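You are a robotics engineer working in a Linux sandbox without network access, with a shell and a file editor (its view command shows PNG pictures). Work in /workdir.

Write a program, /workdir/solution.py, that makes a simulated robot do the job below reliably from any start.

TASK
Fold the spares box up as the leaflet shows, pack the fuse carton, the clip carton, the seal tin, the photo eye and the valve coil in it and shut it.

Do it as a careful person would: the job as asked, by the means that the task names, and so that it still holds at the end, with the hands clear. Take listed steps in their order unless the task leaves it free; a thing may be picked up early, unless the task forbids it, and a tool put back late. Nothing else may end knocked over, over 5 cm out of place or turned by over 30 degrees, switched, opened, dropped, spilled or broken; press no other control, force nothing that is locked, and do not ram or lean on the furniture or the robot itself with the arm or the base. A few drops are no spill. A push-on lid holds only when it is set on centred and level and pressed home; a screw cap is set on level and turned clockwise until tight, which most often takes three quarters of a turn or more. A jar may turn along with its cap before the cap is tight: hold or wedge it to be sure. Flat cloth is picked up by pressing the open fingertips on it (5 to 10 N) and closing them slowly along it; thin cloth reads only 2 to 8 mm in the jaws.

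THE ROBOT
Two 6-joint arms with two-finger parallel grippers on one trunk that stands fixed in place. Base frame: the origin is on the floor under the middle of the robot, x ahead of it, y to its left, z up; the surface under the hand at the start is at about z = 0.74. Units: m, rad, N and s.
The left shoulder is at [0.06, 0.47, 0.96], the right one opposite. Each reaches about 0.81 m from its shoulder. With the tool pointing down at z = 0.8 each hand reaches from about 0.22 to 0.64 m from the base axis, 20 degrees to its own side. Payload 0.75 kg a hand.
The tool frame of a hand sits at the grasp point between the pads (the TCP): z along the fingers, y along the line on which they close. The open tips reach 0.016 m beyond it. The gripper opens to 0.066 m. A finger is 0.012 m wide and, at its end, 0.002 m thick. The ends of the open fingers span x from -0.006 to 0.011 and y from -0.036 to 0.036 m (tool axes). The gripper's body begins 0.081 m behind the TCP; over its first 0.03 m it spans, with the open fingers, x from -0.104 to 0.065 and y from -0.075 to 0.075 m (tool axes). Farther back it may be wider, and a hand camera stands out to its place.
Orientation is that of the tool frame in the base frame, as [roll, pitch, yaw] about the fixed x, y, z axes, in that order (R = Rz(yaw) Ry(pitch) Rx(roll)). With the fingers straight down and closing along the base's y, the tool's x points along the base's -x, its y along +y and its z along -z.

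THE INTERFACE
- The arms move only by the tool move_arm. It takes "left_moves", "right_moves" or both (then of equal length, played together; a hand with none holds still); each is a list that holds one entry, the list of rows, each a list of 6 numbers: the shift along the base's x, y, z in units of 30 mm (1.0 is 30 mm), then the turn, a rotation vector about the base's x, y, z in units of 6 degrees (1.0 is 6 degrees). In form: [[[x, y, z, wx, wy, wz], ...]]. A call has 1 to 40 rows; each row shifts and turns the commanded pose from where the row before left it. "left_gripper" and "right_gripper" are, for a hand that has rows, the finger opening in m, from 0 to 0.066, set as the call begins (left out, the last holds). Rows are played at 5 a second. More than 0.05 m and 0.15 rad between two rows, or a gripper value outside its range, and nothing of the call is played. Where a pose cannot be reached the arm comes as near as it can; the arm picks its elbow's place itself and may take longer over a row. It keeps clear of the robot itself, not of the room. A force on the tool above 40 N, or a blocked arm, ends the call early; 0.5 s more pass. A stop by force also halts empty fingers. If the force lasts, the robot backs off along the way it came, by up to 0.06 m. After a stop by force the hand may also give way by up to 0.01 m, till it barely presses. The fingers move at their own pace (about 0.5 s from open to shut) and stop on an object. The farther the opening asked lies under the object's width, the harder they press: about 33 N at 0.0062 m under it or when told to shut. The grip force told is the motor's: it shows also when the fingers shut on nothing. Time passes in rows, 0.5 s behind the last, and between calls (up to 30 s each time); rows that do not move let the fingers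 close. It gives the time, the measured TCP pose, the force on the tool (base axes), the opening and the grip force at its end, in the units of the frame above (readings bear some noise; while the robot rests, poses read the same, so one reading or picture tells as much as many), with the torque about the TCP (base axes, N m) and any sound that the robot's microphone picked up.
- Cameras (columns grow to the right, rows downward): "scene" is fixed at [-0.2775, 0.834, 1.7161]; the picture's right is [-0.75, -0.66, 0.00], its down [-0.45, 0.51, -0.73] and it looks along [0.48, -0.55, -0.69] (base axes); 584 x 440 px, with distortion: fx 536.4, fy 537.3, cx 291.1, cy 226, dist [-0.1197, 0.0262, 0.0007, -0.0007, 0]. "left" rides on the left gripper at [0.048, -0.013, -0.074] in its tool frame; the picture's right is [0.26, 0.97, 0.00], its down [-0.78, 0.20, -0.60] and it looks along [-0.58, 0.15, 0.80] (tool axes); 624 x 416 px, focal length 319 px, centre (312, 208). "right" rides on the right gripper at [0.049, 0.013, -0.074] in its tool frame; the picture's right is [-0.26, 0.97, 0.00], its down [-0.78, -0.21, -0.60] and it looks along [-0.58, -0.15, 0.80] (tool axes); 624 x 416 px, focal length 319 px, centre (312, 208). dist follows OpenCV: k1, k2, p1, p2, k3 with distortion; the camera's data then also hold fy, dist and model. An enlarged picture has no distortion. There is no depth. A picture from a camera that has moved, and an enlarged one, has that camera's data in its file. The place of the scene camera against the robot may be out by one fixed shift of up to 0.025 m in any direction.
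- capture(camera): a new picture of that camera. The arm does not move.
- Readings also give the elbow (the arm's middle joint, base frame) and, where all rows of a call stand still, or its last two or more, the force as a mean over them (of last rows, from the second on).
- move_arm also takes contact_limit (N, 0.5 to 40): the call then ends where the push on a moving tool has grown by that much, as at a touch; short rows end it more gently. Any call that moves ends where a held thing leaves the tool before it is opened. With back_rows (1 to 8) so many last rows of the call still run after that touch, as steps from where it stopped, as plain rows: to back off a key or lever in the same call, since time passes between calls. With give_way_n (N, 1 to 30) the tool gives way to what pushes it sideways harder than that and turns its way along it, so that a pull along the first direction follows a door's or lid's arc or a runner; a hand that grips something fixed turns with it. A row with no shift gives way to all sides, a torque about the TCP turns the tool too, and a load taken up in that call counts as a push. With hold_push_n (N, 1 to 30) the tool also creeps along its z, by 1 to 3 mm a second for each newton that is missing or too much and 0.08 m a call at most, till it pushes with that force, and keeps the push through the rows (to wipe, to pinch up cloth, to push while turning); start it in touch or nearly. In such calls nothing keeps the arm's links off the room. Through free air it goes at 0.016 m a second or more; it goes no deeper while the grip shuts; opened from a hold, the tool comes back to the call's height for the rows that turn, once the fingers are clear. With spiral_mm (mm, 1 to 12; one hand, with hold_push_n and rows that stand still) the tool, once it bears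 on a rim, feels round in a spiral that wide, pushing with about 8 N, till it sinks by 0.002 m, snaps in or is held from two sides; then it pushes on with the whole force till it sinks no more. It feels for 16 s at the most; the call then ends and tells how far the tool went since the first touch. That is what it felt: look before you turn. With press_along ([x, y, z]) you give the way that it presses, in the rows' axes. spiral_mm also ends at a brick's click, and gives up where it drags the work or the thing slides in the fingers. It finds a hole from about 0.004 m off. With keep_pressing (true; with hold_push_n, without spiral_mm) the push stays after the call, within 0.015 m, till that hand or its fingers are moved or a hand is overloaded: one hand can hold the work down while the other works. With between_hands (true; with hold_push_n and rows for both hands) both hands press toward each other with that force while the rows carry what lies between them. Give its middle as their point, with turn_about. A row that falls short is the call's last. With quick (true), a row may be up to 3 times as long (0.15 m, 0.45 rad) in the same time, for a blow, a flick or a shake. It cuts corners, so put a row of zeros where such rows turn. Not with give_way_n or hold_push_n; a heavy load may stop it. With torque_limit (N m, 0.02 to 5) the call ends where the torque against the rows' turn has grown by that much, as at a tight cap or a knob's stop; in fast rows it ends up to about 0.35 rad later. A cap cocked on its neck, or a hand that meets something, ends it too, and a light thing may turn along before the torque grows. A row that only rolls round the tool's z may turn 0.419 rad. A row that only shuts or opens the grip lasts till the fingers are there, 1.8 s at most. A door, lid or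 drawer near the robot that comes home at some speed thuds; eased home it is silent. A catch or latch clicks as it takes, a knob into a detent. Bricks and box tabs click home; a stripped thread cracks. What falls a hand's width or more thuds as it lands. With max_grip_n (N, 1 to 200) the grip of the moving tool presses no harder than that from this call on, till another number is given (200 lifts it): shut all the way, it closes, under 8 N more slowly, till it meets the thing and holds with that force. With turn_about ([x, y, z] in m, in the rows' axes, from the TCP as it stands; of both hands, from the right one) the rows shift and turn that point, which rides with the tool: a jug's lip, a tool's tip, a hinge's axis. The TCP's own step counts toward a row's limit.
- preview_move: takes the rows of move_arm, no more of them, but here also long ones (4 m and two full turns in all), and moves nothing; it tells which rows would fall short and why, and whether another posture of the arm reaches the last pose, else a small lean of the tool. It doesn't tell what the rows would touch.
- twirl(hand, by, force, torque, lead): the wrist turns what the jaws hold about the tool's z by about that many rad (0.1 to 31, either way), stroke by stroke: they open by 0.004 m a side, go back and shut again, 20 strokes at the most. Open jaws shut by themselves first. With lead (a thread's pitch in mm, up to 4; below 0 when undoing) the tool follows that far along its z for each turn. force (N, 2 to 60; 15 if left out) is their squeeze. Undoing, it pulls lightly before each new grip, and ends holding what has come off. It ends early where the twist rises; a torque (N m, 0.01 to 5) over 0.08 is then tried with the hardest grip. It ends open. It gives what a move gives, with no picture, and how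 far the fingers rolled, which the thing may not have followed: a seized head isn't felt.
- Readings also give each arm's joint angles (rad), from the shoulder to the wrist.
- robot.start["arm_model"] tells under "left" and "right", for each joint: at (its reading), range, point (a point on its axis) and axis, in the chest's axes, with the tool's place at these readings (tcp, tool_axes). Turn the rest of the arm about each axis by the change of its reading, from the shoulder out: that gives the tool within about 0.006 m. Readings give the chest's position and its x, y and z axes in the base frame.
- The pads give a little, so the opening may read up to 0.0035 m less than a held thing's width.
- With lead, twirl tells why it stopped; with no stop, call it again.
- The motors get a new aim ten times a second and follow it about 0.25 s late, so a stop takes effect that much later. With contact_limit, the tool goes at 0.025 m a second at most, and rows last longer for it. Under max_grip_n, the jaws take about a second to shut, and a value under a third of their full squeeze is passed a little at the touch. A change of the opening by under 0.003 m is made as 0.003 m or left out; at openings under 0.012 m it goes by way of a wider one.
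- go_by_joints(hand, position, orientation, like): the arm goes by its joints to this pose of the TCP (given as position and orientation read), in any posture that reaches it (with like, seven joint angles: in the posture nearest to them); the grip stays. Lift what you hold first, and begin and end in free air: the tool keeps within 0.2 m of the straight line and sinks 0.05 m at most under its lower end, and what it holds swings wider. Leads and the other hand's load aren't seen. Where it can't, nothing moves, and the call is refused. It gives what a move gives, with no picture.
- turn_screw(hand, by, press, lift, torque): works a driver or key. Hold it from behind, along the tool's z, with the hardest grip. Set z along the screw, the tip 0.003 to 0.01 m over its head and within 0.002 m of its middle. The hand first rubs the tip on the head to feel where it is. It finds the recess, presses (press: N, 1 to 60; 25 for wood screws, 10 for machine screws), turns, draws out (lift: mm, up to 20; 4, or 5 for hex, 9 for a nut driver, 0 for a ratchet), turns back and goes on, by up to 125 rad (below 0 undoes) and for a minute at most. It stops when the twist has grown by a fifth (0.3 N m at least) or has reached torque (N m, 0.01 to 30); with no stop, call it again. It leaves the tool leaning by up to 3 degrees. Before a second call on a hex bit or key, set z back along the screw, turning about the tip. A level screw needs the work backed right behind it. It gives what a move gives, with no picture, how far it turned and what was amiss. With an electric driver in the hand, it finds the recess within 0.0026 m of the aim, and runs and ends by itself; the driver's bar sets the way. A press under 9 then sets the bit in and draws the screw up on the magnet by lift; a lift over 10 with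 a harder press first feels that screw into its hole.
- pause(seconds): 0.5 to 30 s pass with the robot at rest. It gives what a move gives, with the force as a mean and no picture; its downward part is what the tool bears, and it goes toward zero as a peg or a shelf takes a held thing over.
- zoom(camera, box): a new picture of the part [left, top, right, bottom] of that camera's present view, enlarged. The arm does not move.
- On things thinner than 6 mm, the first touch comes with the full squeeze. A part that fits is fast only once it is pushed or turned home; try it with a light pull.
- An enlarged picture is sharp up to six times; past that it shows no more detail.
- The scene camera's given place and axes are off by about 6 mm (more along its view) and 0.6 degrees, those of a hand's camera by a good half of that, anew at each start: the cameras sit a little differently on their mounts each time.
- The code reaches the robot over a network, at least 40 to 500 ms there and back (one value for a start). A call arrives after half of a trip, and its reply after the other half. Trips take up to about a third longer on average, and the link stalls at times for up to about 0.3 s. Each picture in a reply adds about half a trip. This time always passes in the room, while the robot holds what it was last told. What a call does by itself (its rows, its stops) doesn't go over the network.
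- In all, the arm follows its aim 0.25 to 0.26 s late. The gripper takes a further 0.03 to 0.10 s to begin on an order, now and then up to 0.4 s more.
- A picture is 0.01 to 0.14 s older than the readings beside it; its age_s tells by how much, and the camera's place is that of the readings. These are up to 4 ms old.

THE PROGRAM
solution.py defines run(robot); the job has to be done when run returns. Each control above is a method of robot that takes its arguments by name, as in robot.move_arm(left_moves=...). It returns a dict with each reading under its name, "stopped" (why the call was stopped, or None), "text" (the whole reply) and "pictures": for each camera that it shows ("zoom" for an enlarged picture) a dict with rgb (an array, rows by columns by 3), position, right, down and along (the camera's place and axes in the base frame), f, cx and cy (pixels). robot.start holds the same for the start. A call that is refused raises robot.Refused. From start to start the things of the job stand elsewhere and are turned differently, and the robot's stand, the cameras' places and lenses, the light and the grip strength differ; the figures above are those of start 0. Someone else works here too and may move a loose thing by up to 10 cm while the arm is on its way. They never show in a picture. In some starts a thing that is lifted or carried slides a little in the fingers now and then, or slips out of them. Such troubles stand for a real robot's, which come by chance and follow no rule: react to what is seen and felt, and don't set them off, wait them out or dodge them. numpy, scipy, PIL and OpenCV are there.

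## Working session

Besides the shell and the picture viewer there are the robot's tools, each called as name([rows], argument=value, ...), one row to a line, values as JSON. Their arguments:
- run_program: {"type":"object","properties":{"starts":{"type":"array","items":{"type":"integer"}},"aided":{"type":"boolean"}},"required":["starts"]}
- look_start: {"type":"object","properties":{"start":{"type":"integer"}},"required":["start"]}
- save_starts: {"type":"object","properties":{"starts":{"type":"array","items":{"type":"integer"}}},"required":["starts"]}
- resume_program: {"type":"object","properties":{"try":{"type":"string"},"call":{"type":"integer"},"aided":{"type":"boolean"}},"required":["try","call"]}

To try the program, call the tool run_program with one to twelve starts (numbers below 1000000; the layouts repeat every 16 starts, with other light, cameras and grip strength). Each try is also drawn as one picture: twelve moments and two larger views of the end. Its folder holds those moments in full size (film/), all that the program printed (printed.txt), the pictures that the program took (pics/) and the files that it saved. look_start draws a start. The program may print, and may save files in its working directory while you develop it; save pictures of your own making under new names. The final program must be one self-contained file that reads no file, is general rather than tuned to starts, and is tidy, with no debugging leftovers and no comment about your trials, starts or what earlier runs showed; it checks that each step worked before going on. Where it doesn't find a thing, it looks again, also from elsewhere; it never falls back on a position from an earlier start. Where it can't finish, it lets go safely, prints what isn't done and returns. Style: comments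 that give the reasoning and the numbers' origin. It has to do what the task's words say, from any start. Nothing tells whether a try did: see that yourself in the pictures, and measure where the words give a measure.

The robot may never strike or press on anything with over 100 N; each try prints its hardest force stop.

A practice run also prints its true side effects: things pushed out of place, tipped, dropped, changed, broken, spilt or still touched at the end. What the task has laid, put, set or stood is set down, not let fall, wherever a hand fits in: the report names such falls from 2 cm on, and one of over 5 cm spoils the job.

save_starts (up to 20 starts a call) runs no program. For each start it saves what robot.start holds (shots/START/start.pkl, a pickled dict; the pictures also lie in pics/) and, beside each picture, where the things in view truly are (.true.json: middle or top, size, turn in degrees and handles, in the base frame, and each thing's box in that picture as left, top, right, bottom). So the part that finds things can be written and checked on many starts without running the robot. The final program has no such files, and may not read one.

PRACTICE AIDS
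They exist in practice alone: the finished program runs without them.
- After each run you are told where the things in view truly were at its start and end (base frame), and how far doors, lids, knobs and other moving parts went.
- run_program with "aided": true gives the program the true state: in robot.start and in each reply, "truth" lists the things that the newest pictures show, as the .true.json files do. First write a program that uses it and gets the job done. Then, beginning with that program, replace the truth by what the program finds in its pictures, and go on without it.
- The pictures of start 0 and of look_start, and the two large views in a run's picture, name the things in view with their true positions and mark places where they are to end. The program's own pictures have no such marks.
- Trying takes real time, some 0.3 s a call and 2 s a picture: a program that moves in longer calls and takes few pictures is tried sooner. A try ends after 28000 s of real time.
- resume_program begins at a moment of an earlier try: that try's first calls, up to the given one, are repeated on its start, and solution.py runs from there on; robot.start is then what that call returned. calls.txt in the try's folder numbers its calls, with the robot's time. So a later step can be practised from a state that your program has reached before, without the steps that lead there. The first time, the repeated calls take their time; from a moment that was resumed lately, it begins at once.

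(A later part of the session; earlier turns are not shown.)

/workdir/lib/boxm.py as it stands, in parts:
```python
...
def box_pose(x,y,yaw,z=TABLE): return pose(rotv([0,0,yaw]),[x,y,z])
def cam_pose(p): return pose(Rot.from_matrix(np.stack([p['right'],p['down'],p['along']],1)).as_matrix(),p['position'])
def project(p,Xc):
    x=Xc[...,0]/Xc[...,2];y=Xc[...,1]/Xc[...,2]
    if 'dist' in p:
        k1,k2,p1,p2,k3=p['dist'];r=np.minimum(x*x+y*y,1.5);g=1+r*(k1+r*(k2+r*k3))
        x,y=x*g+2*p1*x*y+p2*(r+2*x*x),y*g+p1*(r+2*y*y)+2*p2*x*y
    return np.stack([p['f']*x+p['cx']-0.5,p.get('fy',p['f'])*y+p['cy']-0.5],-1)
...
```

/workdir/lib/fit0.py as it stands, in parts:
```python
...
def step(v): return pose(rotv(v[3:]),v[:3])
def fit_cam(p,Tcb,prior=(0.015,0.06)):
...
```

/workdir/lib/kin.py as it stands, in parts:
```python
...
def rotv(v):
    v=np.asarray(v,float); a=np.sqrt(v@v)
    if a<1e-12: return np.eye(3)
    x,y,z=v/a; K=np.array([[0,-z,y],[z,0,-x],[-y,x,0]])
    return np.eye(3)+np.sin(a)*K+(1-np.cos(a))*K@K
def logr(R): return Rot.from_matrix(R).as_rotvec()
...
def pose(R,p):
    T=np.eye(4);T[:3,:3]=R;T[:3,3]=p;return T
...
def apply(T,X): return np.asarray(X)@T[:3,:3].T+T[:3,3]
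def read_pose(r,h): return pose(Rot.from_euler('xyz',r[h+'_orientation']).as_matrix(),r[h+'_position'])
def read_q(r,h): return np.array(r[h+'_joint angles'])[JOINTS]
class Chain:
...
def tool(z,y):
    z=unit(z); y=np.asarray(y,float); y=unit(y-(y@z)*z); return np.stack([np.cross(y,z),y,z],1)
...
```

```bash
cd /workdir; cat > dev/v3.py <<'E'
import sys; sys.path.insert(0,'/workdir')
from lib.fit0 import *
import pickle,json
from scipy.optimize import least_squares
np.set_printoptions(linewidth=200,suppress=True,precision=2)
def grav(C,q):
    T,P,A=C.fk(q,True)
    ms=[(1,0.8,P[1]*.3+P[2]*.7),(2,0.4,P[2]*.6+P[3]*.4),(3,0.4,P[3]*.3+P[4]*.7),(4,0.1,P[4]*.5+P[5]*.5),(5,0.7,apply(T,[-0.01,0,-0.11]))]
    return np.array([sum(A[j]@np.cross(c-P[j],[0,0,-9.81*m]) for k,m,c in ms if k>=j) for j in range(6)])
for S in [2,11]:
  st,B,res=pickle.load(open(f'dev/cal{S}.pkl','rb'))
  for h in ['left','right']:
    C=Chain(st,h); R=[r for r in res if r['h']==h and len(r['info']['r'])>40]
    M=[inv(C.fk(r['q']))@r['cam'] for r in R]; M0=pose(Rot.from_matrix([m[:3,:3] for m in M]).mean().as_matrix(),np.mean([m[:3,3] for m in M],0))
    for r in R:
        r['g']=grav(C,r['q']); r['lag']=np.tanh((r['qc']-r['q'])/0.003)
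        P,_=None,None
        i=r['info']; Tcb=inv(r['true'])@B
        f=lambda v:((project(r['pic'],apply(inv(r['true']@step(v))@B,i['X']))-i['uv'])*i['n']).sum(1)
        J=np.stack([(f(np.eye(6)[k]*1e-5)-f(np.zeros(6)))/1e-5 for k in range(6)],1)
        cov=np.linalg.inv(J.T@J/len(J)/0.15**2+1e-3*np.eye(6))+np.diag([0.0005]*3+[0.002]*3)**2
        r['W']=np.linalg.cholesky(np.linalg.inv(cov)).T
    def model(x,r):
        q=r['q']+x[0:6]+x[12:18]*r['g']+x[18:24]*np.tanh(r['g']/0.03)+x[24:30]*r['lag']+x[36:42]*r['q']
        return step(x[30:36])@C.fk(q)@M0@step(x[6:12])
    def err(x,r):
        D=inv(r['true'])@model(x,r); return np.r_[D[:3,3],logr(D[:3,:3])]
    groups=dict(off=range(0,6),cam=range(6,12),comp=[13,14,15,16],back=[19,20,21,22,23],lag=range(24,30),base=range(30,35),gain=range(36,42))
    for gs in [['off','cam'],['off','cam','base'],['off','cam','comp'],['off','cam','comp','back'],['off','cam','comp','back','lag'],['off','cam','comp','back','lag','base'],['off','cam','comp','back','lag','base','gain']]:
        idx=[i for g in gs for i in groups[g]]
        def full(y): x=np.zeros(42);x[idx]=y;return x
        o=least_squares(lambda y:np.r_[np.concatenate([r['W']@err(full(y),r) for r in R]),y/0.05],np.zeros(len(idx)),loss='soft_l1')
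        x=full(o.x); E=np.array([err(x,r) for r in R if r['info']['sd'][:3].max()<0.0015])
        print(S,h,gs[2:],'cost %.0f'%o.cost,'mm',E[:,:3].std(0)*1000,'deg',np.degrees(E[:,3:].std(0)))
        if len(gs) in(5,7): print('    ',{g:(x[list(groups[g])]*1000).round(1).tolist() for g in gs})
E
python3 dev/v3.py
```

```text
2 left [] cost 60 mm [1.55 1.76 0.87] deg [0.32 0.25 0.17]
2 left ['base'] cost 26 mm [1.09 0.61 0.65] deg [0.13 0.18 0.09]
2 left ['comp'] cost 60 mm [1.61 1.75 0.86] deg [0.32 0.24 0.17]
2 left ['comp', 'back'] cost 58 mm [1.61 1.75 0.88] deg [0.32 0.23 0.21]
2 left ['comp', 'back', 'lag'] cost 54 mm [1.59 1.68 0.88] deg [0.3  0.24 0.18]
     {'off': [21.6, 4.4, -0.6, -47.6, -23.3, 0.7], 'cam': [-1.3, 1.5, -7.2, -0.9, 1.9, 0.6], 'comp': [0.2, -1.6, -0.2, -6.0], 'back': [4.4, -0.6, 0.2, 1.4, -2.6], 'lag': [-0.1, -0.4, -0.3, 1.1, -1.5, -0.5]}
2 left ['comp', 'back', 'lag', 'base'] cost 24 mm [1.14 0.63 0.66] deg [0.13 0.18 0.08]
2 left ['comp', 'back', 'lag', 'base', 'gain'] cost 23 mm [1.09 0.65 0.65] deg [0.12 0.17 0.08]
     {'off': [9.0, 3.9, 3.8, -44.7, -24.8, -3.8], 'cam': [-1.4, 0.9, -5.8, -0.6, 1.7, 6.1], 'comp': [0.7, -2.5, -2.2, 9.2], 'back': [3.9, 3.8, -0.1, -0.5, 1.6], 'lag': [-0.5, -0.0, 0.1, 0.9, -0.1, -0.1], 'base': [4.8, -6.2, -0.3, -2.6, -9.8], 'gain': [3.8, -3.1, -1.1, -3.6, 2.1, -0.0]}
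2 right [] cost 47 mm [1.14 0.73 0.58] deg [0.19 0.16 0.09]
2 right ['base'] cost 17 mm [0.93 0.53 0.31] deg [0.1  0.12 0.08]
2 right ['comp'] cost 42 mm [1.02 0.86 0.65] deg [0.18 0.16 0.09]
2 right ['comp', 'back'] cost 42 mm [1.01 0.87 0.64] deg [0.18 0.16 0.1 ]
2 right ['comp', 'back', 'lag'] cost 38 mm [1.05 0.81 0.6 ] deg [0.18 0.16 0.1 ]
     {'off': [-25.9, 5.2, -11.1, 42.7, 40.3, -14.6], 'cam': [-2.6, 1.6, -4.9, 3.0, 7.6, -12.0], 'comp': [-0.5, 3.9, -7.4, 3.3], 'back': [5.2, -11.1, -0.4, 0.1, 1.1], 'lag': [0.5, 0.2, 0.2, -1.7, 0.1, 1.1]}
2 right ['comp', 'back', 'lag', 'base'] cost 15 mm [0.87 0.5  0.29] deg [0.11 0.1  0.07]
2 right ['comp', 'back', 'lag', 'base', 'gain'] cost 14 mm [0.82 0.51 0.29] deg [0.11 0.1  0.06]
     {'off': [-8.7, 1.7, 1.4, 45.8, 39.6, -8.9], 'cam': [-2.2, 1.4, -5.0, 3.0, 6.8, -5.8], 'comp': [0.5, -1.4, -2.2, -0.6], 'back': [1.7, 1.4, -0.6, 0.2, 1.1], 'lag': [0.7, 0.1, -0.1, 0.7, -0.7, 1.1], 'base': [9.8, -4.4, -0.1, -1.3, -3.0], 'gain': [-4.6, -3.8, -1.2, -0.7, -0.5, -0.2]}
11 left [] cost 50 mm [2.03 1.35 0.67] deg [0.23 0.35 0.15]
11 left ['base'] cost 32 mm [1.8  1.36 0.65] deg [0.22 0.33 0.14]
11 left ['comp'] cost 46 mm [1.95 1.3  0.66] deg [0.21 0.36 0.14]
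11 left ['comp', 'back'] cost 45 mm [1.9  1.27 0.67] deg [0.21 0.37 0.14]
11 left ['comp', 'back', 'lag'] cost 42 mm [1.91 1.25 0.62] deg [0.23 0.37 0.15]
     {'off': [21.1, 8.5, -1.6, -66.3, 14.5, 13.6], 'cam': [-3.0, -2.4, -1.0, -2.6, 6.2, -11.9], 'comp': [-0.1, -5.0, -2.8, -15.5], 'back': [8.5, -1.6, -0.3, 2.1, 0.9], 'lag': [0.0, -0.2, 0.1, 1.4, -0.5, -0.6]}
11 left ['comp', 'back', 'lag', 'base'] cost 30 mm [1.75 1.37 0.62] deg [0.24 0.35 0.14]
11 left ['comp', 'back', 'lag', 'base', 'gain'] cost 27 mm [1.77 1.2  0.57] deg [0.23 0.33 0.12]
     {'off': [9.4, 0.2, 2.9, -64.7, 12.7, 12.9], 'cam': [-2.5, -3.5, 1.1, -1.3, 5.1, -11.9], 'comp': [0.6, -0.7, 1.3, -9.0], 'back': [0.2, 2.9, -0.3, 1.4, 0.0], 'lag': [0.1, 0.2, 0.1, 1.4, -0.1, 0.0], 'base': [8.6, -13.7, 2.7, -9.9, -7.0], 'gain': [10.4, 1.7, 0.9, -5.1, -0.1, -0.1]}
11 right [] cost 81 mm [2.86 1.64 1.73] deg [0.28 0.34 0.32]
11 right ['base'] cost 31 mm [2.19 1.04 0.75] deg [0.2  0.32 0.19]
11 right ['comp'] cost 56 mm [2.73 1.38 0.99] deg [0.25 0.38 0.3 ]
11 right ['comp', 'back'] cost 54 mm [2.74 1.41 0.98] deg [0.25 0.38 0.27]
11 right ['comp', 'back', 'lag'] cost 52 mm [2.75 1.43 0.97] deg [0.26 0.39 0.26]
     {'off': [-3.0, -17.3, 13.7, 36.3, -47.7, -12.0], 'cam': [-0.9, 0.6, 1.6, 2.3, 7.9, -8.8], 'comp': [1.9, -0.4, 13.9, 5.7], 'back': [-17.3, 13.7, -0.4, 0.8, 2.1], 'lag': [-0.3, 0.4, 0.6, 1.2, 0.2, -0.9]}
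11 right ['comp', 'back', 'lag', 'base'] cost 28 mm [2.11 1.04 0.74] deg [0.19 0.31 0.18]
11 right ['comp', 'back', 'lag', 'base', 'gain'] cost 27 mm [2.18 0.98 0.67] deg [0.19 0.32 0.2 ]
     {'off': [-8.9, 10.5, 0.1, 35.9, -43.4, -15.0], 'cam': [-1.3, 1.2, 0.6, 1.5, 9.0, -11.5], 'comp': [-1.5, 0.6, 5.0, -2.8], 'back': [10.5, 0.1, -0.4, 0.8, 1.5], 'lag': [-0.3, 0.1, 0.1, 1.4, 0.4, -1.4], 'base': [-2.2, 2.4, 4.5, 5.1, -6.2], 'gain': [-1.8, 5.1, -2.5, -1.5, -2.9, -0.7]}
```

```bash
cd /workdir
cat > dev/v4.py <<'E'
import sys; sys.path.insert(0,'/workdir')
from lib.fit0 import *
import pickle,json
np.set_printoptions(linewidth=200,suppress=True,precision=1)
def grav(C,q):
    T,P,A=C.fk(q,True)
    ms=[(1,0.8,P[1]*.3+P[2]*.7),(2,0.4,P[2]*.6+P[3]*.4),(3,0.4,P[3]*.3+P[4]*.7),(4,0.1,P[4]*.5+P[5]*.5),(5,0.7,apply(T,[-0.01,0,-0.11]))]
    return np.array([sum(A[j]@np.cross(c-P[j],[0,0,-9.81*m]) for k,m,c in ms if k>=j) for j in range(6)])
for S in [2,11]:
  st,out=pickle.load(open(f'runs/005_start{S}/out.pkl','rb'))
  for h in ['left','right']:
    C=Chain(st,h); R=[o for o in out if o['h']==h]
    Q=np.array([read_q(o['r'],h) for o in R]);QC=np.array([o['qc'] for o in R]);L=QC-Q
    tau=np.array([C.jac(q)[1].T@np.r_[o['r'][h+'_force'],o['r'][h+'_torque']] for q,o in zip(Q,R)])
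    G=np.array([grav(C,q) for q in Q]); D=np.diff(QC,axis=0); sg=np.sign(D)
    print(S,h)
    for j in range(6):
        A=np.c_[L[:,j],G[:,j],np.ones(len(L))]; k=np.linalg.lstsq(A,tau[:,j],rcond=None)[0]
        m=np.abs(D[:,j])>0.08; g=G[1:,j][m]; s=sg[m,j]
        A2=np.c_[s,s*np.abs(g),g]; c=np.linalg.lstsq(A2,L[1:,j][m]*1000,rcond=1e-6)[0]
        print('  j',j,'tau fit',k,'res %.2f'%np.std(A@k-tau[:,j]),'| lag mrad: s,s|g|,g',c,'res %.1f'%np.std(A2@c-L[1:,j][m]*1000),'g range',G[:,j].min().round(2),G[:,j].max().round(2))
print(R[0]['c'].keys())
E
python3 dev/v4.py
```

```text
2 left
  j 0 tau fit [-21.1   0.    0.1] res 0.49 | lag mrad: s,s|g|,g [2.2 0.  0. ] res 4.5 g range 0.0 0.0
  j 1 tau fit [-5.   0.2 -1.4] res 0.53 | lag mrad: s,s|g|,g [-14.8   3.6  -0.6] res 10.9 g range 5.93 9.47
  j 2 tau fit [-22.3   2.3  -7.9] res 1.65 | lag mrad: s,s|g|,g [-23.8   8.3  -2.1] res 22.0 g range 3.05 3.89
  j 3 tau fit [-2.  0.  0.] res 0.15 | lag mrad: s,s|g|,g [  1.6  44.3 -13.7] res 17.3 g range -0.36 0.36
  j 4 tau fit [ 9.4 -1.4  0.4] res 1.21 | lag mrad: s,s|g|,g [  1.9   2.7 -36.1] res 25.0 g range -0.08 0.33
  j 5 tau fit [ 0.3 -0.5  0. ] res 0.03 | lag mrad: s,s|g|,g [  -4.6 -194.3 -493.6] res 12.2 g range -0.02 0.04
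2 right
  j 0 tau fit [-33.6   0.   -0.1] res 0.57 | lag mrad: s,s|g|,g [4.6 0.  0. ] res 4.9 g range 0.0 0.0
  j 1 tau fit [-2.1  0.1  0.1] res 0.48 | lag mrad: s,s|g|,g [-1.6  1.4 -1.7] res 12.1 g range 5.3 10.26
  j 2 tau fit [-20.2   3.9 -13.7] res 1.57 | lag mrad: s,s|g|,g [-23.8   7.3   2.3] res 23.2 g range 3.03 3.99
  j 3 tau fit [1.  0.5 0. ] res 0.14 | lag mrad: s,s|g|,g [ 18.2 -45.8 -70.1] res 28.7 g range -0.35 0.44
  j 4 tau fit [-7.  -2.3  0.5] res 1.36 | lag mrad: s,s|g|,g [ -8.4  46.5 -83. ] res 20.3 g range -0.14 0.31
  j 5 tau fit [ 0.7  0.  -0. ] res 0.04 | lag mrad: s,s|g|,g [   0.6 -701.9 -655. ] res 22.3 g range -0.04 0.04
11 left
  j 0 tau fit [-28.   0.  -0.] res 0.83 | lag mrad: s,s|g|,g [5.2 0.  0. ] res 4.7 g range 0.0 0.0
  j 1 tau fit [-2.2 -0.3  2.8] res 0.51 | lag mrad: s,s|g|,g [-35.1   6.1  -0.5] res 10.6 g range 7.04 10.02
  j 2 tau fit [-4.6  2.  -6.8] res 1.65 | lag mrad: s,s|g|,g [17.4 -3.1  1. ] res 29.7 g range 2.77 3.88
  j 3 tau fit [0.1 0.5 0. ] res 0.12 | lag mrad: s,s|g|,g [ 16.9  -8.8 -44.7] res 22.0 g range -0.41 0.37
  j 4 tau fit [-6.5 -2.9  0.3] res 1.54 | lag mrad: s,s|g|,g [   3.9  -36.8 -177. ] res 24.1 g range -0.22 0.23
  j 5 tau fit [1.1 0.  0. ] res 0.04 | lag mrad: s,s|g|,g [ -25.  1226.5 -734.6] res 22.1 g range -0.03 0.04
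11 right
  j 0 tau fit [-7.2  0.  -0. ] res 0.46 | lag mrad: s,s|g|,g [4.8 0.  0. ] res 5.8 g range 0.0 0.0
  j 1 tau fit [-18.   0.   0.] res 0.53 | lag mrad: s,s|g|,g [ 0.7  1.1 -2.1] res 8.2 g range 3.62 9.69
  j 2 tau fit [-17.5   3.1 -10.2] res 1.42 | lag mrad: s,s|g|,g [-16.5   4.2   3.4] res 12.4 g range 2.62 3.84
  j 3 tau fit [0.  0.2 0. ] res 0.11 | lag mrad: s,s|g|,g [ 24.  -15.8 -38.5] res 25.0 g range -0.3 0.4
  j 4 tau fit [-36.7  -1.   -0.3] res 1.05 | lag mrad: s,s|g|,g [ -7.9   8.5 -37.5] res 10.8 g range -0.24 0.27
  j 5 tau fit [0.7 0.2 0. ] res 0.03 | lag mrad: s,s|g|,g [   -3.   -490.7 -1429.8] res 18.3 g range -0.03 0.04
dict_keys(['stopped', 'text', 'taken', 'truth'])
```

```bash
cd /workdir; cat > solution.py <<'E'
import sys; sys.path.insert(0,'/workdir')
from lib.kin import *
import pickle,time
def run(robot):
    out=[]; rng=np.random.default_rng(1); t0=time.time()
    C={h:Chain(robot.start,h) for h in ['left','right']}
    cmd={h:pose(tool([0,0,-1],[0,1,0]),robot.start[h+'_position']) for h in C}; q={h:C[h].ik(cmd[h],C[h].at)[0] for h in C}
    def goq(q1,tag,rest=0,st=0.06):
        n=max(int(np.abs(q1[h]-q[h]).max()/st)+1 for h in C); rows={h:[] for h in C}
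        for h in C:
            for i in range(1,n+1):
                T=C[h].fk(q[h]+(q1[h]-q[h])*i/n); rows[h].append(row(cmd[h],T)); cmd[h]=T
            q[h]=q1[h].copy(); rows[h]+=[[0]*6]*rest
        for k in range(0,n+rest,40): r=robot.move_arm(**{h+'_moves':[rows[h][k:k+40]] for h in C})
        if r['stopped']: print(r['stopped'])
        out.append((tag,{h:q[h].copy() for h in C},{k:v for k,v in r.items() if k!='truth'}))
    for P,(p,z) in enumerate([([0.33,0.2,0.87],[0,0,-1]),([0.45,0.12,0.87],[0.4,-0.4,-0.8]),([0.36,0.36,0.9],[0,0,-1])]):
        q0={h:C[h].ik(pose(tool(np.array(z)*[1,s,1],[0,1,0]),np.array(p)*[1,s,1]),C[h].at)[0] for h,s in [('left',1),('right',-1)]}
        goq(q0,(P,'arr',0))
        for i in range(2): goq(q0,(P,'arr',i+1))
        for k in range(2):
            for d in [-0.06,0,0.06,0]:
                sg=np.array([1,1,-1,1,1,1]) if k else np.array([1,-1,-1,1,-1,1])
                goq({h:q0[h]+d*sg for h in C},(P,'d',d*sg),st=0.02)
                goq({h:q0[h]+d*sg for h in C},(P,'rest',d*sg),rest=2)
    for d in list(np.arange(0,0.05,0.005))+list(np.arange(0.05,-0.03,-0.005)):
        goq({h:q0[h]+d for h in C},(3,'small',d))
    pickle.dump((robot.start,out),open('out.pkl','wb')); print(time.time()-t0)
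E
```

```text
(no output)
```

run_program(starts=[2])

```text
start 2: the program ran to its end; ended at 96 s after 83 calls; force stops 0; side effects: none; picture: runs/006_start2/film.png
truly, at the start (base frame, m): spares box middle [0.397, -0.009, 0.741], turned 2.0 degrees; fuse carton middle [0.383, -0.287, 0.75], turned -97.0 degrees; spares box inside top [0.397, -0.008, 0.743], turned 2.0 degrees; clip carton middle [0.562, 0.375, 0.75], turned 79.0 degrees; seal tin middle [0.538, -0.311, 0.749], turned -177.0 degrees; photo eye middle [0.584, -0.224, 0.75], turned 178.0 degrees; valve coil middle [0.451, 0.382, 0.751], turned 46.0 degrees; spares box left front ear middle [0.279, -0.122, 0.741], turned to -0.0 degrees (shut 90.0, open 0.0); spares box wall top middle [0.403, -0.147, 0.741], turned to -0.0 degrees (shut 90.0, open 0.0); spares box front wall middle [0.402, -0.117, 0.741], turned to -0.0 degrees (shut 90.0, open 0.0); spares box inner wall middle [0.404, -0.177, 0.741], turned to -0.0 degrees (shut 90.0, open 0.0); spares box left back ear middle [0.27, 0.093, 0.741], turned to 0.0 degrees (shut 90.0, open 0.0); spares box left side middle [0.274, -0.014, 0.741], turned to 0.0 degrees (shut 90.0, open 0.0); spares box back wall middle [0.393, 0.099, 0.741], turned to -0.0 degrees (shut 90.0, open 0.0); spares box left lid wing middle [0.276, 0.2, 0.741], turned to 0.0 degrees (shut 90.0, open 0.0); spares box lid middle [0.388, 0.202, 0.741], turned to 0.0 degrees (shut 90.0, open 0.0)
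truly, at the end (base frame, m): spares box middle [0.397, -0.009, 0.741], turned 2.0 degrees; fuse carton middle [0.383, -0.287, 0.75], turned -97.0 degrees; spares box inside top [0.397, -0.008, 0.743], turned 2.0 degrees; clip carton middle [0.562, 0.375, 0.75], turned 79.0 degrees; seal tin middle [0.538, -0.311, 0.749], turned -177.0 degrees; photo eye middle [0.584, -0.224, 0.75], turned 178.0 degrees; valve coil middle [0.451, 0.382, 0.751], turned 46.0 degrees; spares box lid flap middle [0.384, 0.3, 0.741], turned to 0.0 degrees (shut 90.0, open 0.0); spares box lid middle [0.388, 0.202, 0.741], turned to 0.0 degrees (shut 90.0, open 0.0); spares box left lid wing middle [0.276, 0.2, 0.741], turned to 0.0 degrees (shut 90.0, open 0.0); spares box inner wall middle [0.404, -0.177, 0.741], turned to -0.0 degrees (shut 90.0, open 0.0); spares box right lid wing middle [0.5, 0.21, 0.741], turned to 0.0 degrees (shut 90.0, open 0.0); spares box wall top middle [0.403, -0.147, 0.741], turned to -0.0 degrees (shut 90.0, open 0.0); spares box front wall middle [0.402, -0.117, 0.741], turned to -0.0 degrees (shut 90.0, open 0.0); spares box left front ear middle [0.279, -0.122, 0.741], turned to -0.0 degrees (shut 90.0, open 0.0); spares box back wall middle [0.393, 0.099, 0.741], turned to -0.0 degrees (shut 90.0, open 0.0)
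truly, parts that move: spares box left front ear turns from 90 (shut) to 0 (open) degrees: -0 at the start, -0 to -0 on the way, -0 at the end; spares box wall top turns from 90 (shut) to 0 (open) degrees: -0 at the start, -0 to -0 on the way, -0 at the end; spares box front wall turns from 90 (shut) to 0 (open) degrees: -0 at the start, -0 to -0 on the way, -0 at the end; spares box inner wall turns from 90 (shut) to 0 (open) degrees: -0 at the start, -0 to -0 on the way, -0 at the end; spares box left back ear turns from 90 (shut) to 0 (open) degrees: 0 at the start, 0 to 0 on the way, 0 at the end; spares box left side turns from 90 (shut) to 0 (open) degrees: 0 at the start, 0 to 0 on the way, 0 at the end; spares box back wall turns from 90 (shut) to 0 (open) degrees: -0 at the start, -0 to -0 on the way, -0 at the end; spares box left lid wing turns from 90 (shut) to 0 (open) degrees: 0 at the start, 0 to 0 on the way, 0 at the end
62.85799241065979
```

```bash
cd /workdir; cat > dev/v5.py <<'E'
import sys,glob; sys.path.insert(0,'/workdir')
from lib.kin import *
import pickle
np.set_printoptions(linewidth=200,suppress=True,precision=1)
st,out=pickle.load(open(sorted(glob.glob('runs/*/out.pkl'))[-1],'rb'))
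for h in ['left']:
  C=Chain(st,h)
  for tag,qc,r in out:
    if tag[0]==2 or (tag[1]=='d' and tag[0]==1): continue
    q=read_q(r,h); tau=C.jac(q)[1].T@np.r_[r[h+'_force'],r[h+'_torque']]
    print(tag[0],tag[1],np.sign(tag[2]).astype(int) if tag[1]!='small' else round(tag[2]*1000),np.round((qc[h]-q)*1000).astype(int),tau.round(1))
E
python3 dev/v5.py
```

```text
0 arr 0 [ -2 -11  10  -1 -28   2] [ 0.2 -0.2 -2.1  0.2 -1.1  0. ]
0 arr 1 [ -2 -11   8  -1 -28   4] [ 0.4 -0.2 -2.3  0.2 -1.2 -0. ]
0 arr 1 [ -2 -11   6  -1 -27   4] [-0.2  0.1 -2.1 -0.1 -1.2 -0. ]
0 d [-1  1  1 -1  1 -1] [ -5  20   0  -7 -10   3] [-0.1 -0.5 -0.3  0.1 -0.1  0.1]
0 rest [-1  1  1 -1  1 -1] [ -5  18  -2  -7 -12   5] [ 0.1 -0.4 -0.1  0.2 -0.   0.1]
0 d [0 0 0 0 0 0] [  1  -6 -15   6 -21   4] [ 0.5  1.3  0.7  0.1  0.1 -0.1]
0 rest [0 0 0 0 0 0] [  1  -6 -13   6 -21   4] [-0.3  1.3  1.  -0.2  0.2 -0.1]
0 d [ 1 -1 -1  1 -1  1] [  4 -13  -7   5 -29  10] [-0.1  0.9  0.5 -0.2  0.  -0.1]
0 rest [ 1 -1 -1  1 -1  1] [  4 -11  -5   5 -29  10] [ 0.1  1.1  0.6 -0.   0.  -0. ]
0 d [0 0 0 0 0 0] [ -4  14   5  -2 -11   0] [-0.2 -0.8 -0.7  0.  -0.3  0.1]
0 rest [0 0 0 0 0 0] [ -4  12   5  -2 -11   2] [ 0.3 -1.2 -0.9  0.3 -0.3  0.1]
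0 d [-1 -1  1 -1 -1 -1] [ -1 -10   9  -8 -25   7] [-0.1 -0.2 -2.1  0.  -1.1  0. ]
0 rest [-1 -1  1 -1 -1 -1] [ -1 -10   9  -8 -25   7] [-0.1  0.1 -1.9 -0.  -1.1  0. ]
0 d [0 0 0 0 0 0] [  3  17 -13   1 -13   7] [-0.1  0.1  1.9 -0.2  1.1 -0. ]
0 rest [0 0 0 0 0 0] [  3  17 -11   1 -13   7] [-0.1  0.3  1.8 -0.2  0.9 -0.1]
0 d [ 1  1 -1  1  1  1] [  0  18 -15   7  -8   6] [-0.2  0.1  1.6 -0.2  0.9 -0. ]
0 rest [ 1  1 -1  1  1  1] [  0  16 -14   5  -8   4] [ 0.   0.2  1.7 -0.1  0.9 -0. ]
0 d [0 0 0 0 0 0] [ -2  -7   5  -2 -21  -3] [-0.4 -0.1 -2.  -0.1 -1.1  0. ]
0 rest [0 0 0 0 0 0] [ -2  -7   5  -2 -21  -3] [ 0.   0.1 -1.9  0.1 -1.1  0.1]
1 arr 0 [  0  14 -16  -8 -21  14] [ 0.6 -0.1  1.4  0.   0.9 -0. ]
1 arr 1 [  0  14 -16 -10 -21  16] [-0.2 -0.2  1.5 -0.1  0.9 -0.1]
1 arr 1 [  0  13 -14 -10 -21  16] [ 0.1 -0.1  1.6 -0.1  0.9 -0.1]
1 rest [-1  1  1 -1  1 -1] [  0  17  -1   0 -11   3] [ 0.4 -1.3 -0.8  0.  -0.4 -0. ]
1 rest [0 0 0 0 0 0] [  2 -12 -11  -7 -26  11] [ 0.6  1.7  0.8 -0.   0.3 -0.1]
1 rest [ 1 -1 -1  1 -1  1] [  5 -14 -10  -1 -21   4] [-0.5  1.9  0.8 -0.   0.3  0. ]
1 rest [0 0 0 0 0 0] [  2  13   5  -8 -21   7] [-0.8 -0.9 -0.7 -0.  -0.4  0.1]
1 rest [-1 -1  1 -1 -1 -1] [ -2 -14   6   3 -25  -1] [ 0.2  0.5 -1.4  0.1 -0.7  0. ]
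1 rest [0 0 0 0 0 0] [  4  11 -13   4 -14   2] [-0.3 -0.   1.5 -0.2  0.7 -0.1]
1 rest [ 1  1 -1  1  1  1] [  3  11 -13   3 -15   4] [ 0.6  0.3  1.8 -0.   0.8 -0. ]
1 rest [0 0 0 0 0 0] [  2 -15   3 -12 -21  16] [ 0.2  0.8 -1.5  0.  -0.7 -0. ]
3 small 0 [  0  -7  13  -5 -30   1] [ 0.1  0.4 -1.3  0.1 -0.9  0. ]
3 small 5 [  5  -2  11   2 -21   6] [-0.1 -0.2 -1.6 -0.1 -1.   0. ]
3 small 10 [  5   3   7   1 -18   7] [-0.2 -0.1 -1.3 -0.2 -0.9 -0. ]
3 small 15 [  5   8  12   1 -22  11] [ 0.3 -0.4 -0.6  0.1 -0.3 -0. ]
3 small 20 [  4  15   9   1 -19   7] [-0.1 -0.3 -0.4 -0.1 -0.2 -0.1]
3 small 25 [  4  18   5   2 -19   5] [-0.1 -0.3 -0.4 -0.  -0.2 -0. ]
3 small 30 [  6  21   5   0 -17   8] [-0.4 -0.7 -0.9 -0.2 -0.3  0. ]
3 small 35 [  4  19   4   2 -18   6] [ 0.  -0.7 -0.8 -0.1 -0.2 -0. ]
3 small 40 [  7  17   8  -2 -20  10] [-0.2 -0.9 -1.1 -0.1 -0.4 -0. ]
3 small 45 [  3  19   6   3 -16   8] [-0.  -0.7 -0.9 -0.1 -0.3 -0. ]
3 small 50 [  7  18   7   3 -20   7] [ 0.1 -0.7 -1.1 -0.  -0.5 -0. ]
3 small 45 [  2  13   2  -4 -27   4] [-0.   0.3  0.5  0.   0.2  0. ]
3 small 40 [  0   8  -3  -5 -30   8] [0.1 0.2 0.8 0.2 0.5 0.1]
3 small 35 [  0   3  -6  -7 -28   6] [0.  0.5 0.7 0.1 0.2 0. ]
3 small 30 [ -1  -2  -4  -5 -28   1] [0.  0.9 0.8 0.1 0.1 0. ]
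3 small 25 [ -1  -5  -2  -8 -29   8] [-0.   1.1  1.1  0.   0.3  0. ]
3 small 20 [ -3  -5  -5  -3 -24   2] [-0.   0.8  0.4  0.1 -0.1  0. ]
3 small 15 [ -1  -6  -2  -8 -29   4] [0.1 1.2 1.1 0.1 0.2 0. ]
3 small 10 [  0  -4  -5  -7 -25   7] [0.2 1.2 1.  0.2 0.2 0. ]
3 small 5 [ -2  -2  -6  -7 -27   2] [-0.2  1.   0.7  0.   0.1  0.1]
3 small 0 [ -5  -4  -4   0 -30  -1] [-0.   1.3  0.9  0.1  0.   0. ]
3 small -5 [ -1  -5  -2  -5 -28   3] [ 0.3  1.2  0.9  0.2  0.1 -0. ]
3 small -10 [ -3  -1  -2  -5 -24   0] [ 0.1  0.3 -0.3  0.1 -0.2  0. ]
3 small -15 [ -1  -5  -5  -6 -28   7] [0.  1.4 1.2 0.1 0.1 0.1]
3 small -20 [  1  -3  -7  -8 -27   5] [0.1 1.2 0.7 0.1 0.  0. ]
3 small -25 [ -2  -8   0  -4 -31   6] [-0.   1.   0.7  0.1  0.   0.1]
```

```bash
cd /workdir; cat > dev/v4.py <<'E'
import sys; sys.path.insert(0,'/workdir')
from lib.fit0 import *
import pickle,json
np.set_printoptions(linewidth=200,suppress=True,precision=1)
def grav(C,q):
    T,P,A=C.fk(q,True)
    ms=[(1,0.8,P[1]*.3+P[2]*.7),(2,0.4,P[2]*.6+P[3]*.4),(3,0.4,P[3]*.3+P[4]*.7),(4,0.1,P[4]*.5+P[5]*.5),(5,0.7,apply(T,[-0.01,0,-0.11]))]
    return np.array([sum(A[j]@np.cross(c-P[j],[0,0,-9.81*m]) for k,m,c in ms if k>=j) for j in range(6)])
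for S in [2,11]:
  st,out=pickle.load(open(f'runs/005_start{S}/out.pkl','rb'))
  for h in ['left','right']:
    C=Chain(st,h); R=[o for o in out if o['h']==h]
    Q=np.array([read_q(o['r'],h) for o in R]);QC=np.array([o['qc'] for o in R]);L=QC-Q
    A=[];b=[];J=[]
    for i in range(1,len(R)):
        T,Jc=C.jac(QC[i]); Ji=np.linalg.inv(Jc); M=np.c_[Ji[:,:3],Ji[:,3:]@T[:3,:3]]; g=grav(C,QC[i]); d=QC[i]-QC[i-1]; s=np.sign(d)
        for j in range(6):
            if abs(d[j])<0.06: continue
            e=np.eye(6)[j]; A.append(np.r_[M[j],e*s[j],e[1]*s[j]*(abs(g[j])-7),(e*g[j])[1:5]]); b.append(L[i,j]*1000); J.append(j)
    A=np.array(A);b=np.array(b);J=np.array(J); x=np.linalg.lstsq(A,b,rcond=None)[0]; r=A@x-b
    print(S,h,'off',x[:6],'band',x[6:12],x[12:13],'sag',x[13:],'res',np.array([r[J==j].std() for j in range(6)]), 'ori',st[h+'_orientation'])
E
python3 dev/v4.py
```

```text
2 left off [  0.5  -2.8  -9.4 -17.5  10.1   2.8] band [ 1.9 14.2  6.   3.4  2.6  4.9] [1.5] sag [ -3.3  -0.5 -10.6 -11.3] res [1.4 3.  6.3 3.4 5.  3.6] ori [3.128, -0.007, 3.137]
2 right off [-0.5 -1.9 -5.8 14.9 12.3 -0.1] band [ 1.1 12.2  7.4  2.   4.   4.5] [2.3] sag [ -2.1  -3.2 -11.8  -6.2] res [1.5 3.3 5.6 3.6 4.3 4.1] ori [-3.129, -0.009, -3.138]
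11 left off [  0.3  -0.  -12.4 -18.9  11.7   3.7] band [ 2.5 15.6  3.9  2.3  2.9  3.3] [0.3] sag [ -3.2  -0.3 -22.8 -17. ] res [1.6 3.  4.7 3.1 4.5 4.1] ori [3.128, -0.009, 3.135]
11 right off [-1.7 -0.8 -5.9  5.1 14.6  1.9] band [ 2.2 13.1  4.4  2.7  0.9  2.3] [1.3] sag [ -2.7  -2.3 -10.6   6.2] res [1.2 2.5 4.1 4.  3.7 3.7] ori [-3.135, -0.01, -3.14]
```

```bash
cd /workdir; cat > lib/arm.py <<'E'
from lib.kin import *
def step(v): return pose(rotv(v[3:]),v[:3])
def between(A,B,t): return pose(rotv(t*logr(B[:3,:3]@A[:3,:3].T))@A[:3,:3],A[:3,3]+t*(B[:3,3]-A[:3,3]))
class Fail(Exception): pass
BAND=np.array([0.0028,0.0125,0.0075,0.004,0.0055,0.003])
class Arm:
    def __init__(s,start,name):
        s.name=name; s.side=1 if name=='left' else -1
        s.chain=Chain(start,name); s.q=read_q(start,name); s.aim=s.q.copy()
        s.cmd=pose(tool([0,0,-1],[0,1,0]),start[name+'_position']); s.qc=s.chain.ik(s.cmd,s.q)[0]
        s.bias=s.qc-s.q; s.way=np.zeros(6); s.band=BAND.copy()
        s.cal=np.zeros(18); s.width=start[name+'_gripper_width']
        from lib.boxm import cam_pose
        s.mount=inv(read_pose(start,name))@cam_pose(start['pictures'][name])
    def fk(s,q=None,cal=None):
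        cal=s.cal if cal is None else cal
        return s.stand(cal)@s.chain.fk((s.q if q is None else q)+cal[:6])
    def stand(s,cal):
        c=s.chain.pt[1]; R=rotv(cal[9:12]); return pose(R,c-R@c+cal[6:9])
    def cam(s,q=None,cal=None):
        cal=s.cal if cal is None else cal
        return s.fk(q,cal)@s.mount@step(cal[12:])
    def ik(s,T,seed=None):
        q,ok=s.chain.ik(inv(s.stand(s.cal))@T,(s.aim if seed is None else seed)+s.cal[:6])
        return q-s.cal[:6] if ok else None
    def solve(s,T):
        """closed-form style seed: elbow up, wrist bent down"""
        c=s.chain; w=T[:3,3]-0.2*T[:3,2]; d=w-c.pt[1]; r=np.linalg.norm(d)
        if r>0.6: return None
        q=np.array([-s.side*np.arctan2(d[1],d[0]),0.4,1.4,0,1.0,0]); 
        F=s.fk(q); q[5]=np.clip(-s.side*np.arctan2(F[:3,1]@T[:3,0]*-1+F[:3,0]@T[:3,1]*1,F[:3,0]@T[:3,0]+F[:3,1]@T[:3,1])*-1,-2.9,2.9)
        best=None
        for q6 in (q[5],-q[5],0):
            q[5]=q6; a=s.ik(T,q)
            if a is not None and abs(a[3])<1.6: return a
            best=a if best is None else best
        return best
class Rig:
    def __init__(s,robot):
        s.robot=robot; s.L=Arm(robot.start,'left'); s.R=Arm(robot.start,'right'); s.arms=[s.L,s.R]; s.last=robot.start
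    def play(s,paths,grip=None,learn=True,takeup=True,**kw):
        """paths: {arm: list of joint readings to pass, one per row}"""
        n=max(len(p) for p in paths.values()); rows={}; q0={}
        for a,path in paths.items():
            path=list(path)+[path[-1]]*(n-len(path)); at=a.q.copy(); q0[a]=a.q.copy(); out=[]
            for k,q in enumerate(path):
                far=np.abs(q-at)>0.0011; way=np.where(far,np.sign(q-at),a.way)
                if k==0 and takeup: out.append(np.where(far,at+a.bias+way*a.band,a.qc))
                a.way=way; at=np.where(far,q,at)
                a.qc=np.where(far,q+a.bias+way*a.band,a.qc); out.append(a.qc)
            a.aim=np.array(path[-1]); rows[a]=[]
            for qc in out:
                T=a.chain.fk(qc); rows[a].append([T])
                m=int(max(np.linalg.norm(T[:3,3]-a.cmd[:3,3])/0.048,np.linalg.norm(logr(T[:3,:3]@a.cmd[:3,:3].T))/0.145))+1
                rows[a][-1]=[x/m for x in row(a.cmd,T)],m; a.cmd=T
        flat={a:[] for a in rows}
        for k in range(len(next(iter(rows.values())))):
            m=max(rows[a][k][1] for a in rows)
            for a in rows: flat[a]+=[[float(x*rows[a][k][1]/m) for x in rows[a][k][0]]]*m
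        n=len(next(iter(flat.values())))
        for k in range(0,n,40):
            args={a.name+'_moves':[flat[a][k:k+40]] for a in flat}
            for a,w in (grip or {}).items(): args[a.name+'_gripper']=float(w)
            r=s.note(s.robot.move_arm(**args,**kw))
            if r['stopped']:
                print('STOPPED',r['stopped'])
                for a in paths: s.resync(a)
                return r
        if learn:
            for a in paths:
                lag=a.qc-a.q; moved=(a.q-q0[a])*a.way>0.001
                a.bias=np.where(moved,a.bias+0.7*(lag-a.way*a.band-a.bias),np.clip(a.bias,lag-a.band,lag+a.band))
        return r
    def resync(s,a):
        a.qc=a.q+a.bias; a.cmd=a.chain.fk(a.qc); a.aim=a.q.copy(); a.way[:]=0
    def note(s,r):
        s.last=r
        for a in s.arms:
            if a.name+'_joint angles' in r: a.q=read_q(r,a.name); a.width=r[a.name+'_gripper_width']
        return r
    def swing(s,goals,grip=None,pace=0.09):
        n=max(int(np.abs(q-a.aim).max()/pace)+1 for a,q in goals.items())
        t=np.arange(1,n+2)/(n+1); t=t+0.5*(t*t*(3-2*t)-t)
        return s.play({a:[a.aim+(q-a.aim)*u for u in t] for a,q in goals.items()},grip,takeup=False)
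    def track(s,a,poses):
        q=a.aim; out=[]
        for T in poses:
            q=a.ik(T,q)
            if q is None: raise Fail('%s arm cannot reach %s'%(a.name,T[:3,3].round(3)))
            out.append(q)
        return out
    def line(s,a,T,pace=0.015,turn=0.1):
        A=a.fk(a.aim); n=int(max(np.linalg.norm(T[:3,3]-A[:3,3])/pace,np.linalg.norm(logr(T[:3,:3]@A[:3,:3].T))/turn))+1
        return s.track(a,[between(A,T,(k+1)/n) for k in range(n)])
    def go(s,goals,pace=0.015,grip=None,tol=None,learn=True):
        r=s.play({a:s.line(a,T,pace) for a,T in goals.items()},grip,learn)
        if tol: r=s.settle(list(goals),tol) or r
        return r
    def miss(s,a): return a.fk()[:3,3]-a.fk(a.aim)[:3,3]
    def settle(s,arms,tol=0.0015,tries=3):
        r=None
        for _ in range(tries):
            off=[a for a in arms if np.linalg.norm(s.miss(a))>tol]
            if not off: break
            r=s.play({a:[a.aim] for a in off},takeup=False)
        return r
    def picture(s,a):
        r=s.robot.capture(camera=a.name); p=dict(r['pictures'][a.name]); p['q']=a.q.copy(); p['arm']=a; s.truth=r.get('truth'); return p
E
cat > lib/calib.py <<'E'
from lib.fit0 import *
from lib.arm import *
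from scipy.optimize import least_squares
PRIOR=np.r_[[0.012,0.012,0.012,0.05,0.05,0.012],[0.007]*3,[0.008]*3,[0.003]*3,[0.007]*3]
def view_candidates(a,B,rng,n=120):
    out=[]
    for _ in range(4000):
        look=apply(B,[rng.uniform(-0.09,0.09),rng.uniform(-0.14,0.26),0])
        az=np.arctan2(look[1]-a.side*0.47,look[0]-0.06)+rng.uniform(-1.5,1.5); t=rng.uniform(0,0.75); ya=rng.uniform(-np.pi,np.pi)
        R=tool([np.sin(t)*np.cos(az),np.sin(t)*np.sin(az),-np.cos(t)],[np.cos(ya),np.sin(ya),0]); C=pose(R,[0,0,0])@a.mount
        if C[2,2]>-0.65: continue
        p=look-C[:3,2]*rng.uniform(0.22,0.34)-C[:3,3]; T=pose(R,p)
        if p[2]<0.84 or not 0.27<p[0]<B[0,3]+0.05: continue
        q=a.solve(T)
        if q is None or q[2]<0.55 or q[4]<0.35 or abs(q[5])>2.4 or abs(q[3])>1.3: continue
        out.append(q)
        if len(out)==n: break
    return out
def cal_jac(a,q,f):
    T=f(q,a.cal); J=[]
    for k in range(18):
        D=inv(T)@f(q,a.cal+np.eye(18)[k]*1e-5); J.append(np.r_[D[:3,3],logr(D[:3,:3])]/1e-5)
    return np.array(J).T
def choose_views(a,B,n):
    cand=view_candidates(a,B,np.random.default_rng(0),70)
    Js=[cal_jac(a,q,a.cam)/np.array([0.0015]*3+[0.004]*3)[:,None] for q in cand]
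    H=np.diag(PRIOR**-2.); pick=[]
    for _ in range(n):
        k=max((k for k in range(len(cand)) if k not in pick),key=lambda k:np.linalg.slogdet(H+Js[k].T@Js[k])[1]); pick.append(k); H=H+Js[k].T@Js[k]
    return sorted([cand[k] for k in pick],key=lambda q:q[5])
def bundle(rig,views,b,b0):
    def res(x):
        r=[x[:18]/PRIOR,x[18:36]/PRIOR,(x[36:]-b0)/[0.012,0.012,0.03]]; B=box_pose(*x[36:])
        for v in views:
            a=v['arm']; D=inv(B@inv(v['Tcb']))@a.cam(v['q'],x[:18] if a is rig.L else x[18:36])
            r.append(v['W']@np.r_[D[:3,3],logr(D[:3,:3])])
        return np.concatenate(r)
    x=least_squares(res,np.r_[rig.L.cal,rig.R.cal,b],loss='soft_l1',f_scale=2,x_scale=np.r_[PRIOR,PRIOR,0.01,0.01,0.03]).x
    rig.L.cal,rig.R.cal=x[:18],x[18:36]
    return x[36:],np.linalg.norm(res(x)[39:].reshape(-1,6),axis=1)
def measure_view(p,B):
    a=p['arm']; Tcb,i=fit_cam(p,inv(a.cam(p['q']))@B)
    f=lambda v:((project(p,apply(inv(step(v))@Tcb,i['X']))-i['uv'])*i['n']).sum(1)
    good=np.abs(i['r'])<0.7
    if good.sum()<35 or good.mean()<0.7: return None
    J=np.stack([(f(np.eye(6)[k]*1e-5)-f(np.zeros(6)))/1e-5 for k in range(6)],1)[good]
    cov=np.linalg.inv(J.T@J*8/len(J)/0.25**2+1e-3*np.eye(6))+np.diag([0.0005]*3+[0.0015]*3)**2
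    return dict(arm=a,q=p['q'],Tcb=Tcb,W=np.linalg.cholesky(np.linalg.inv(cov)).T,n=good.sum())
def park_q(a): return a.solve(pose(tool([0,0,-1],[0,1,0]),[0.34,0.42*a.side,0.98]))
def calibrate(rig,b0,n=8):
    b=np.array(b0); views=[]
    rig.swing({a:park_q(a) for a in rig.arms},{a:0.0 for a in rig.arms})
    for a in rig.arms:
        for q in choose_views(a,box_pose(*b),n):
            rig.swing({a:q},pace=0.12); rig.play({a:[q]},takeup=False)
            v=measure_view(rig.picture(a),box_pose(*b))
            if v: views.append(v); b,e=bundle(rig,views,b,b0)
        rig.swing({a:park_q(a)},pace=0.12)
    print('calib',len(views),[v['n'] for v in views],e.round(1)); print(b.round(4)); print((rig.L.cal*1000).round(1)); print((rig.R.cal*1000).round(1))
    return b
E
cat > lib/dev.py <<'E'
import pickle,os,json
from lib.calib import *
np.set_printoptions(linewidth=200,suppress=True,legacy='1.25')
class Counter:
    """counts calls so that a checkpoint can be resumed"""
    def __init__(s,robot,n=0): s._r=robot; s.n=n; s.start=robot.start; s.Refused=robot.Refused
    def __getattr__(s,k):
        f=getattr(s._r,k)
        def g(**kw): s.n+=1; return f(**kw)
        return g
def checkpoint(rig,name,**state):
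    rb=rig.robot; rig.robot=None; last=rig.last; rig.last={k:v for k,v in last.items() if k!='pictures'}
    pickle.dump((rig,state,rb.n),open(f'{name}.ckpt','wb')); rig.robot=rb
    print('CKPT',os.path.basename(os.getcwd()),name,'call',rb.n,'t',last.get('clock'))
def restore(robot,run,name):
    rig,state,n=pickle.load(open(f'/workdir/runs/{run}/{name}.ckpt','rb')); rig.robot=Counter(robot,n); return rig,state
def tr(r): return {t['name'].replace('spares box ','').replace('spares box','base'):t for t in r['truth']}
E
cat > solution.py <<'E'
import sys; sys.path.insert(0,'/workdir')
from lib.dev import *
import time
def run(robot):
    t0=time.time()
    rig=Rig(Counter(robot)); t=tr(robot.start)['base']
    b=calibrate(rig,[*t['centre'][:2],np.radians(t['yaw'])])
    checkpoint(rig,'cal',b=b); print(time.time()-t0)
    # gripper portraits with the other hand's camera
    pics=[]
    L,R=rig.L,rig.R
    for w,roll in [(0.066,0),(0.066,90),(0,90),(0,0),(0,180)]:
        Rl=rotv([0,0,np.radians(-roll)])@tool([0,0,-1],[1,0,0]) 
        TL=pose(Rl,[0.36,0.16,0.88])
        Cw=pose(np.array([[1,0,0],[0,0,1],[0,-1,0]]),[0.36,-0.10,0.95]); 
        Cw[:3,:3]=Cw[:3,:3]@rotv([0,0,np.pi]); TR=Cw@inv(R.mount)
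        rig.swing({L:L.solve(TL),R:R.solve(TR)},{L:w,R:0.066}); rig.settle([L,R],0.001,4); print(rig.miss(L),rig.miss(R))
        p=rig.picture(R); p['T']=inv(R.cam())@L.fk(); del p['arm']; pics.append(p)
    pickle.dump(pics,open('out.pkl','wb'))
E
python3 - <<'E'
import sys; sys.path.insert(0,'/workdir')
from lib.dev import *
import time
st=pickle.load(open('shots/2/start.pkl','rb'))
class Rb: start=st
rig=Rig(Rb); L,R=rig.arms
t=time.time(); print(np.round(choose_views(L,box_pose(.397,-.009,0.04),8),2),time.time()-t)
for roll in [0,90,180]: print(L.solve(pose(rotv([0,0,np.radians(-roll)])@tool([0,0,-1],[1,0,0]),[0.36,0.16,0.88])))
Cw=pose(np.array([[1,0,0],[0,0,1],[0,-1,0]])@rotv([0,0,np.pi]),[0.36,-0.10,0.95]); print(Cw@inv(R.mount),R.solve(Cw@inv(R.mount)))
E
```

```text
[[ 1.27  0.56  1.28 -0.68  1.55 -2.31]
 [ 1.01  1.03  0.59 -0.08  1.44 -1.56]
 [ 0.41  0.3   2.11  0.89  1.06 -0.8 ]
 [ 0.55  0.1   2.27 -0.18  0.52 -0.68]
 [ 1.28  0.31  1.76 -0.68  1.39 -0.44]
 [ 0.49  0.27  2.    0.86  0.83  0.86]
 [ 0.53  0.6   1.49  0.84  1.09  2.22]
 [ 1.13  0.25  1.82 -0.3   0.89  2.36]] 0.5212893486022949
[ 0.80189295  0.37382688  1.67456179 -0.00076408  1.09385892 -0.76942793]
[ 0.8019289   0.37358478  1.67495396 -0.00082117  1.09253065 -2.34016157]
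[0.80173624 0.37353958 1.67502711 0.00050612 1.09245242 2.37142421]
[[ 0.25737991 -0.96631029  0.00006431  0.3594017 ]
 [-0.57669728 -0.15355181  0.80239771 -0.01117688]
 [-0.77535529 -0.20655814 -0.59678967  0.94605098]
 [ 0.          0.          0.          1.        ]] [ 0.78406044  0.37237441  1.73184195  1.19128988  0.65743744 -1.9047561 ]
```

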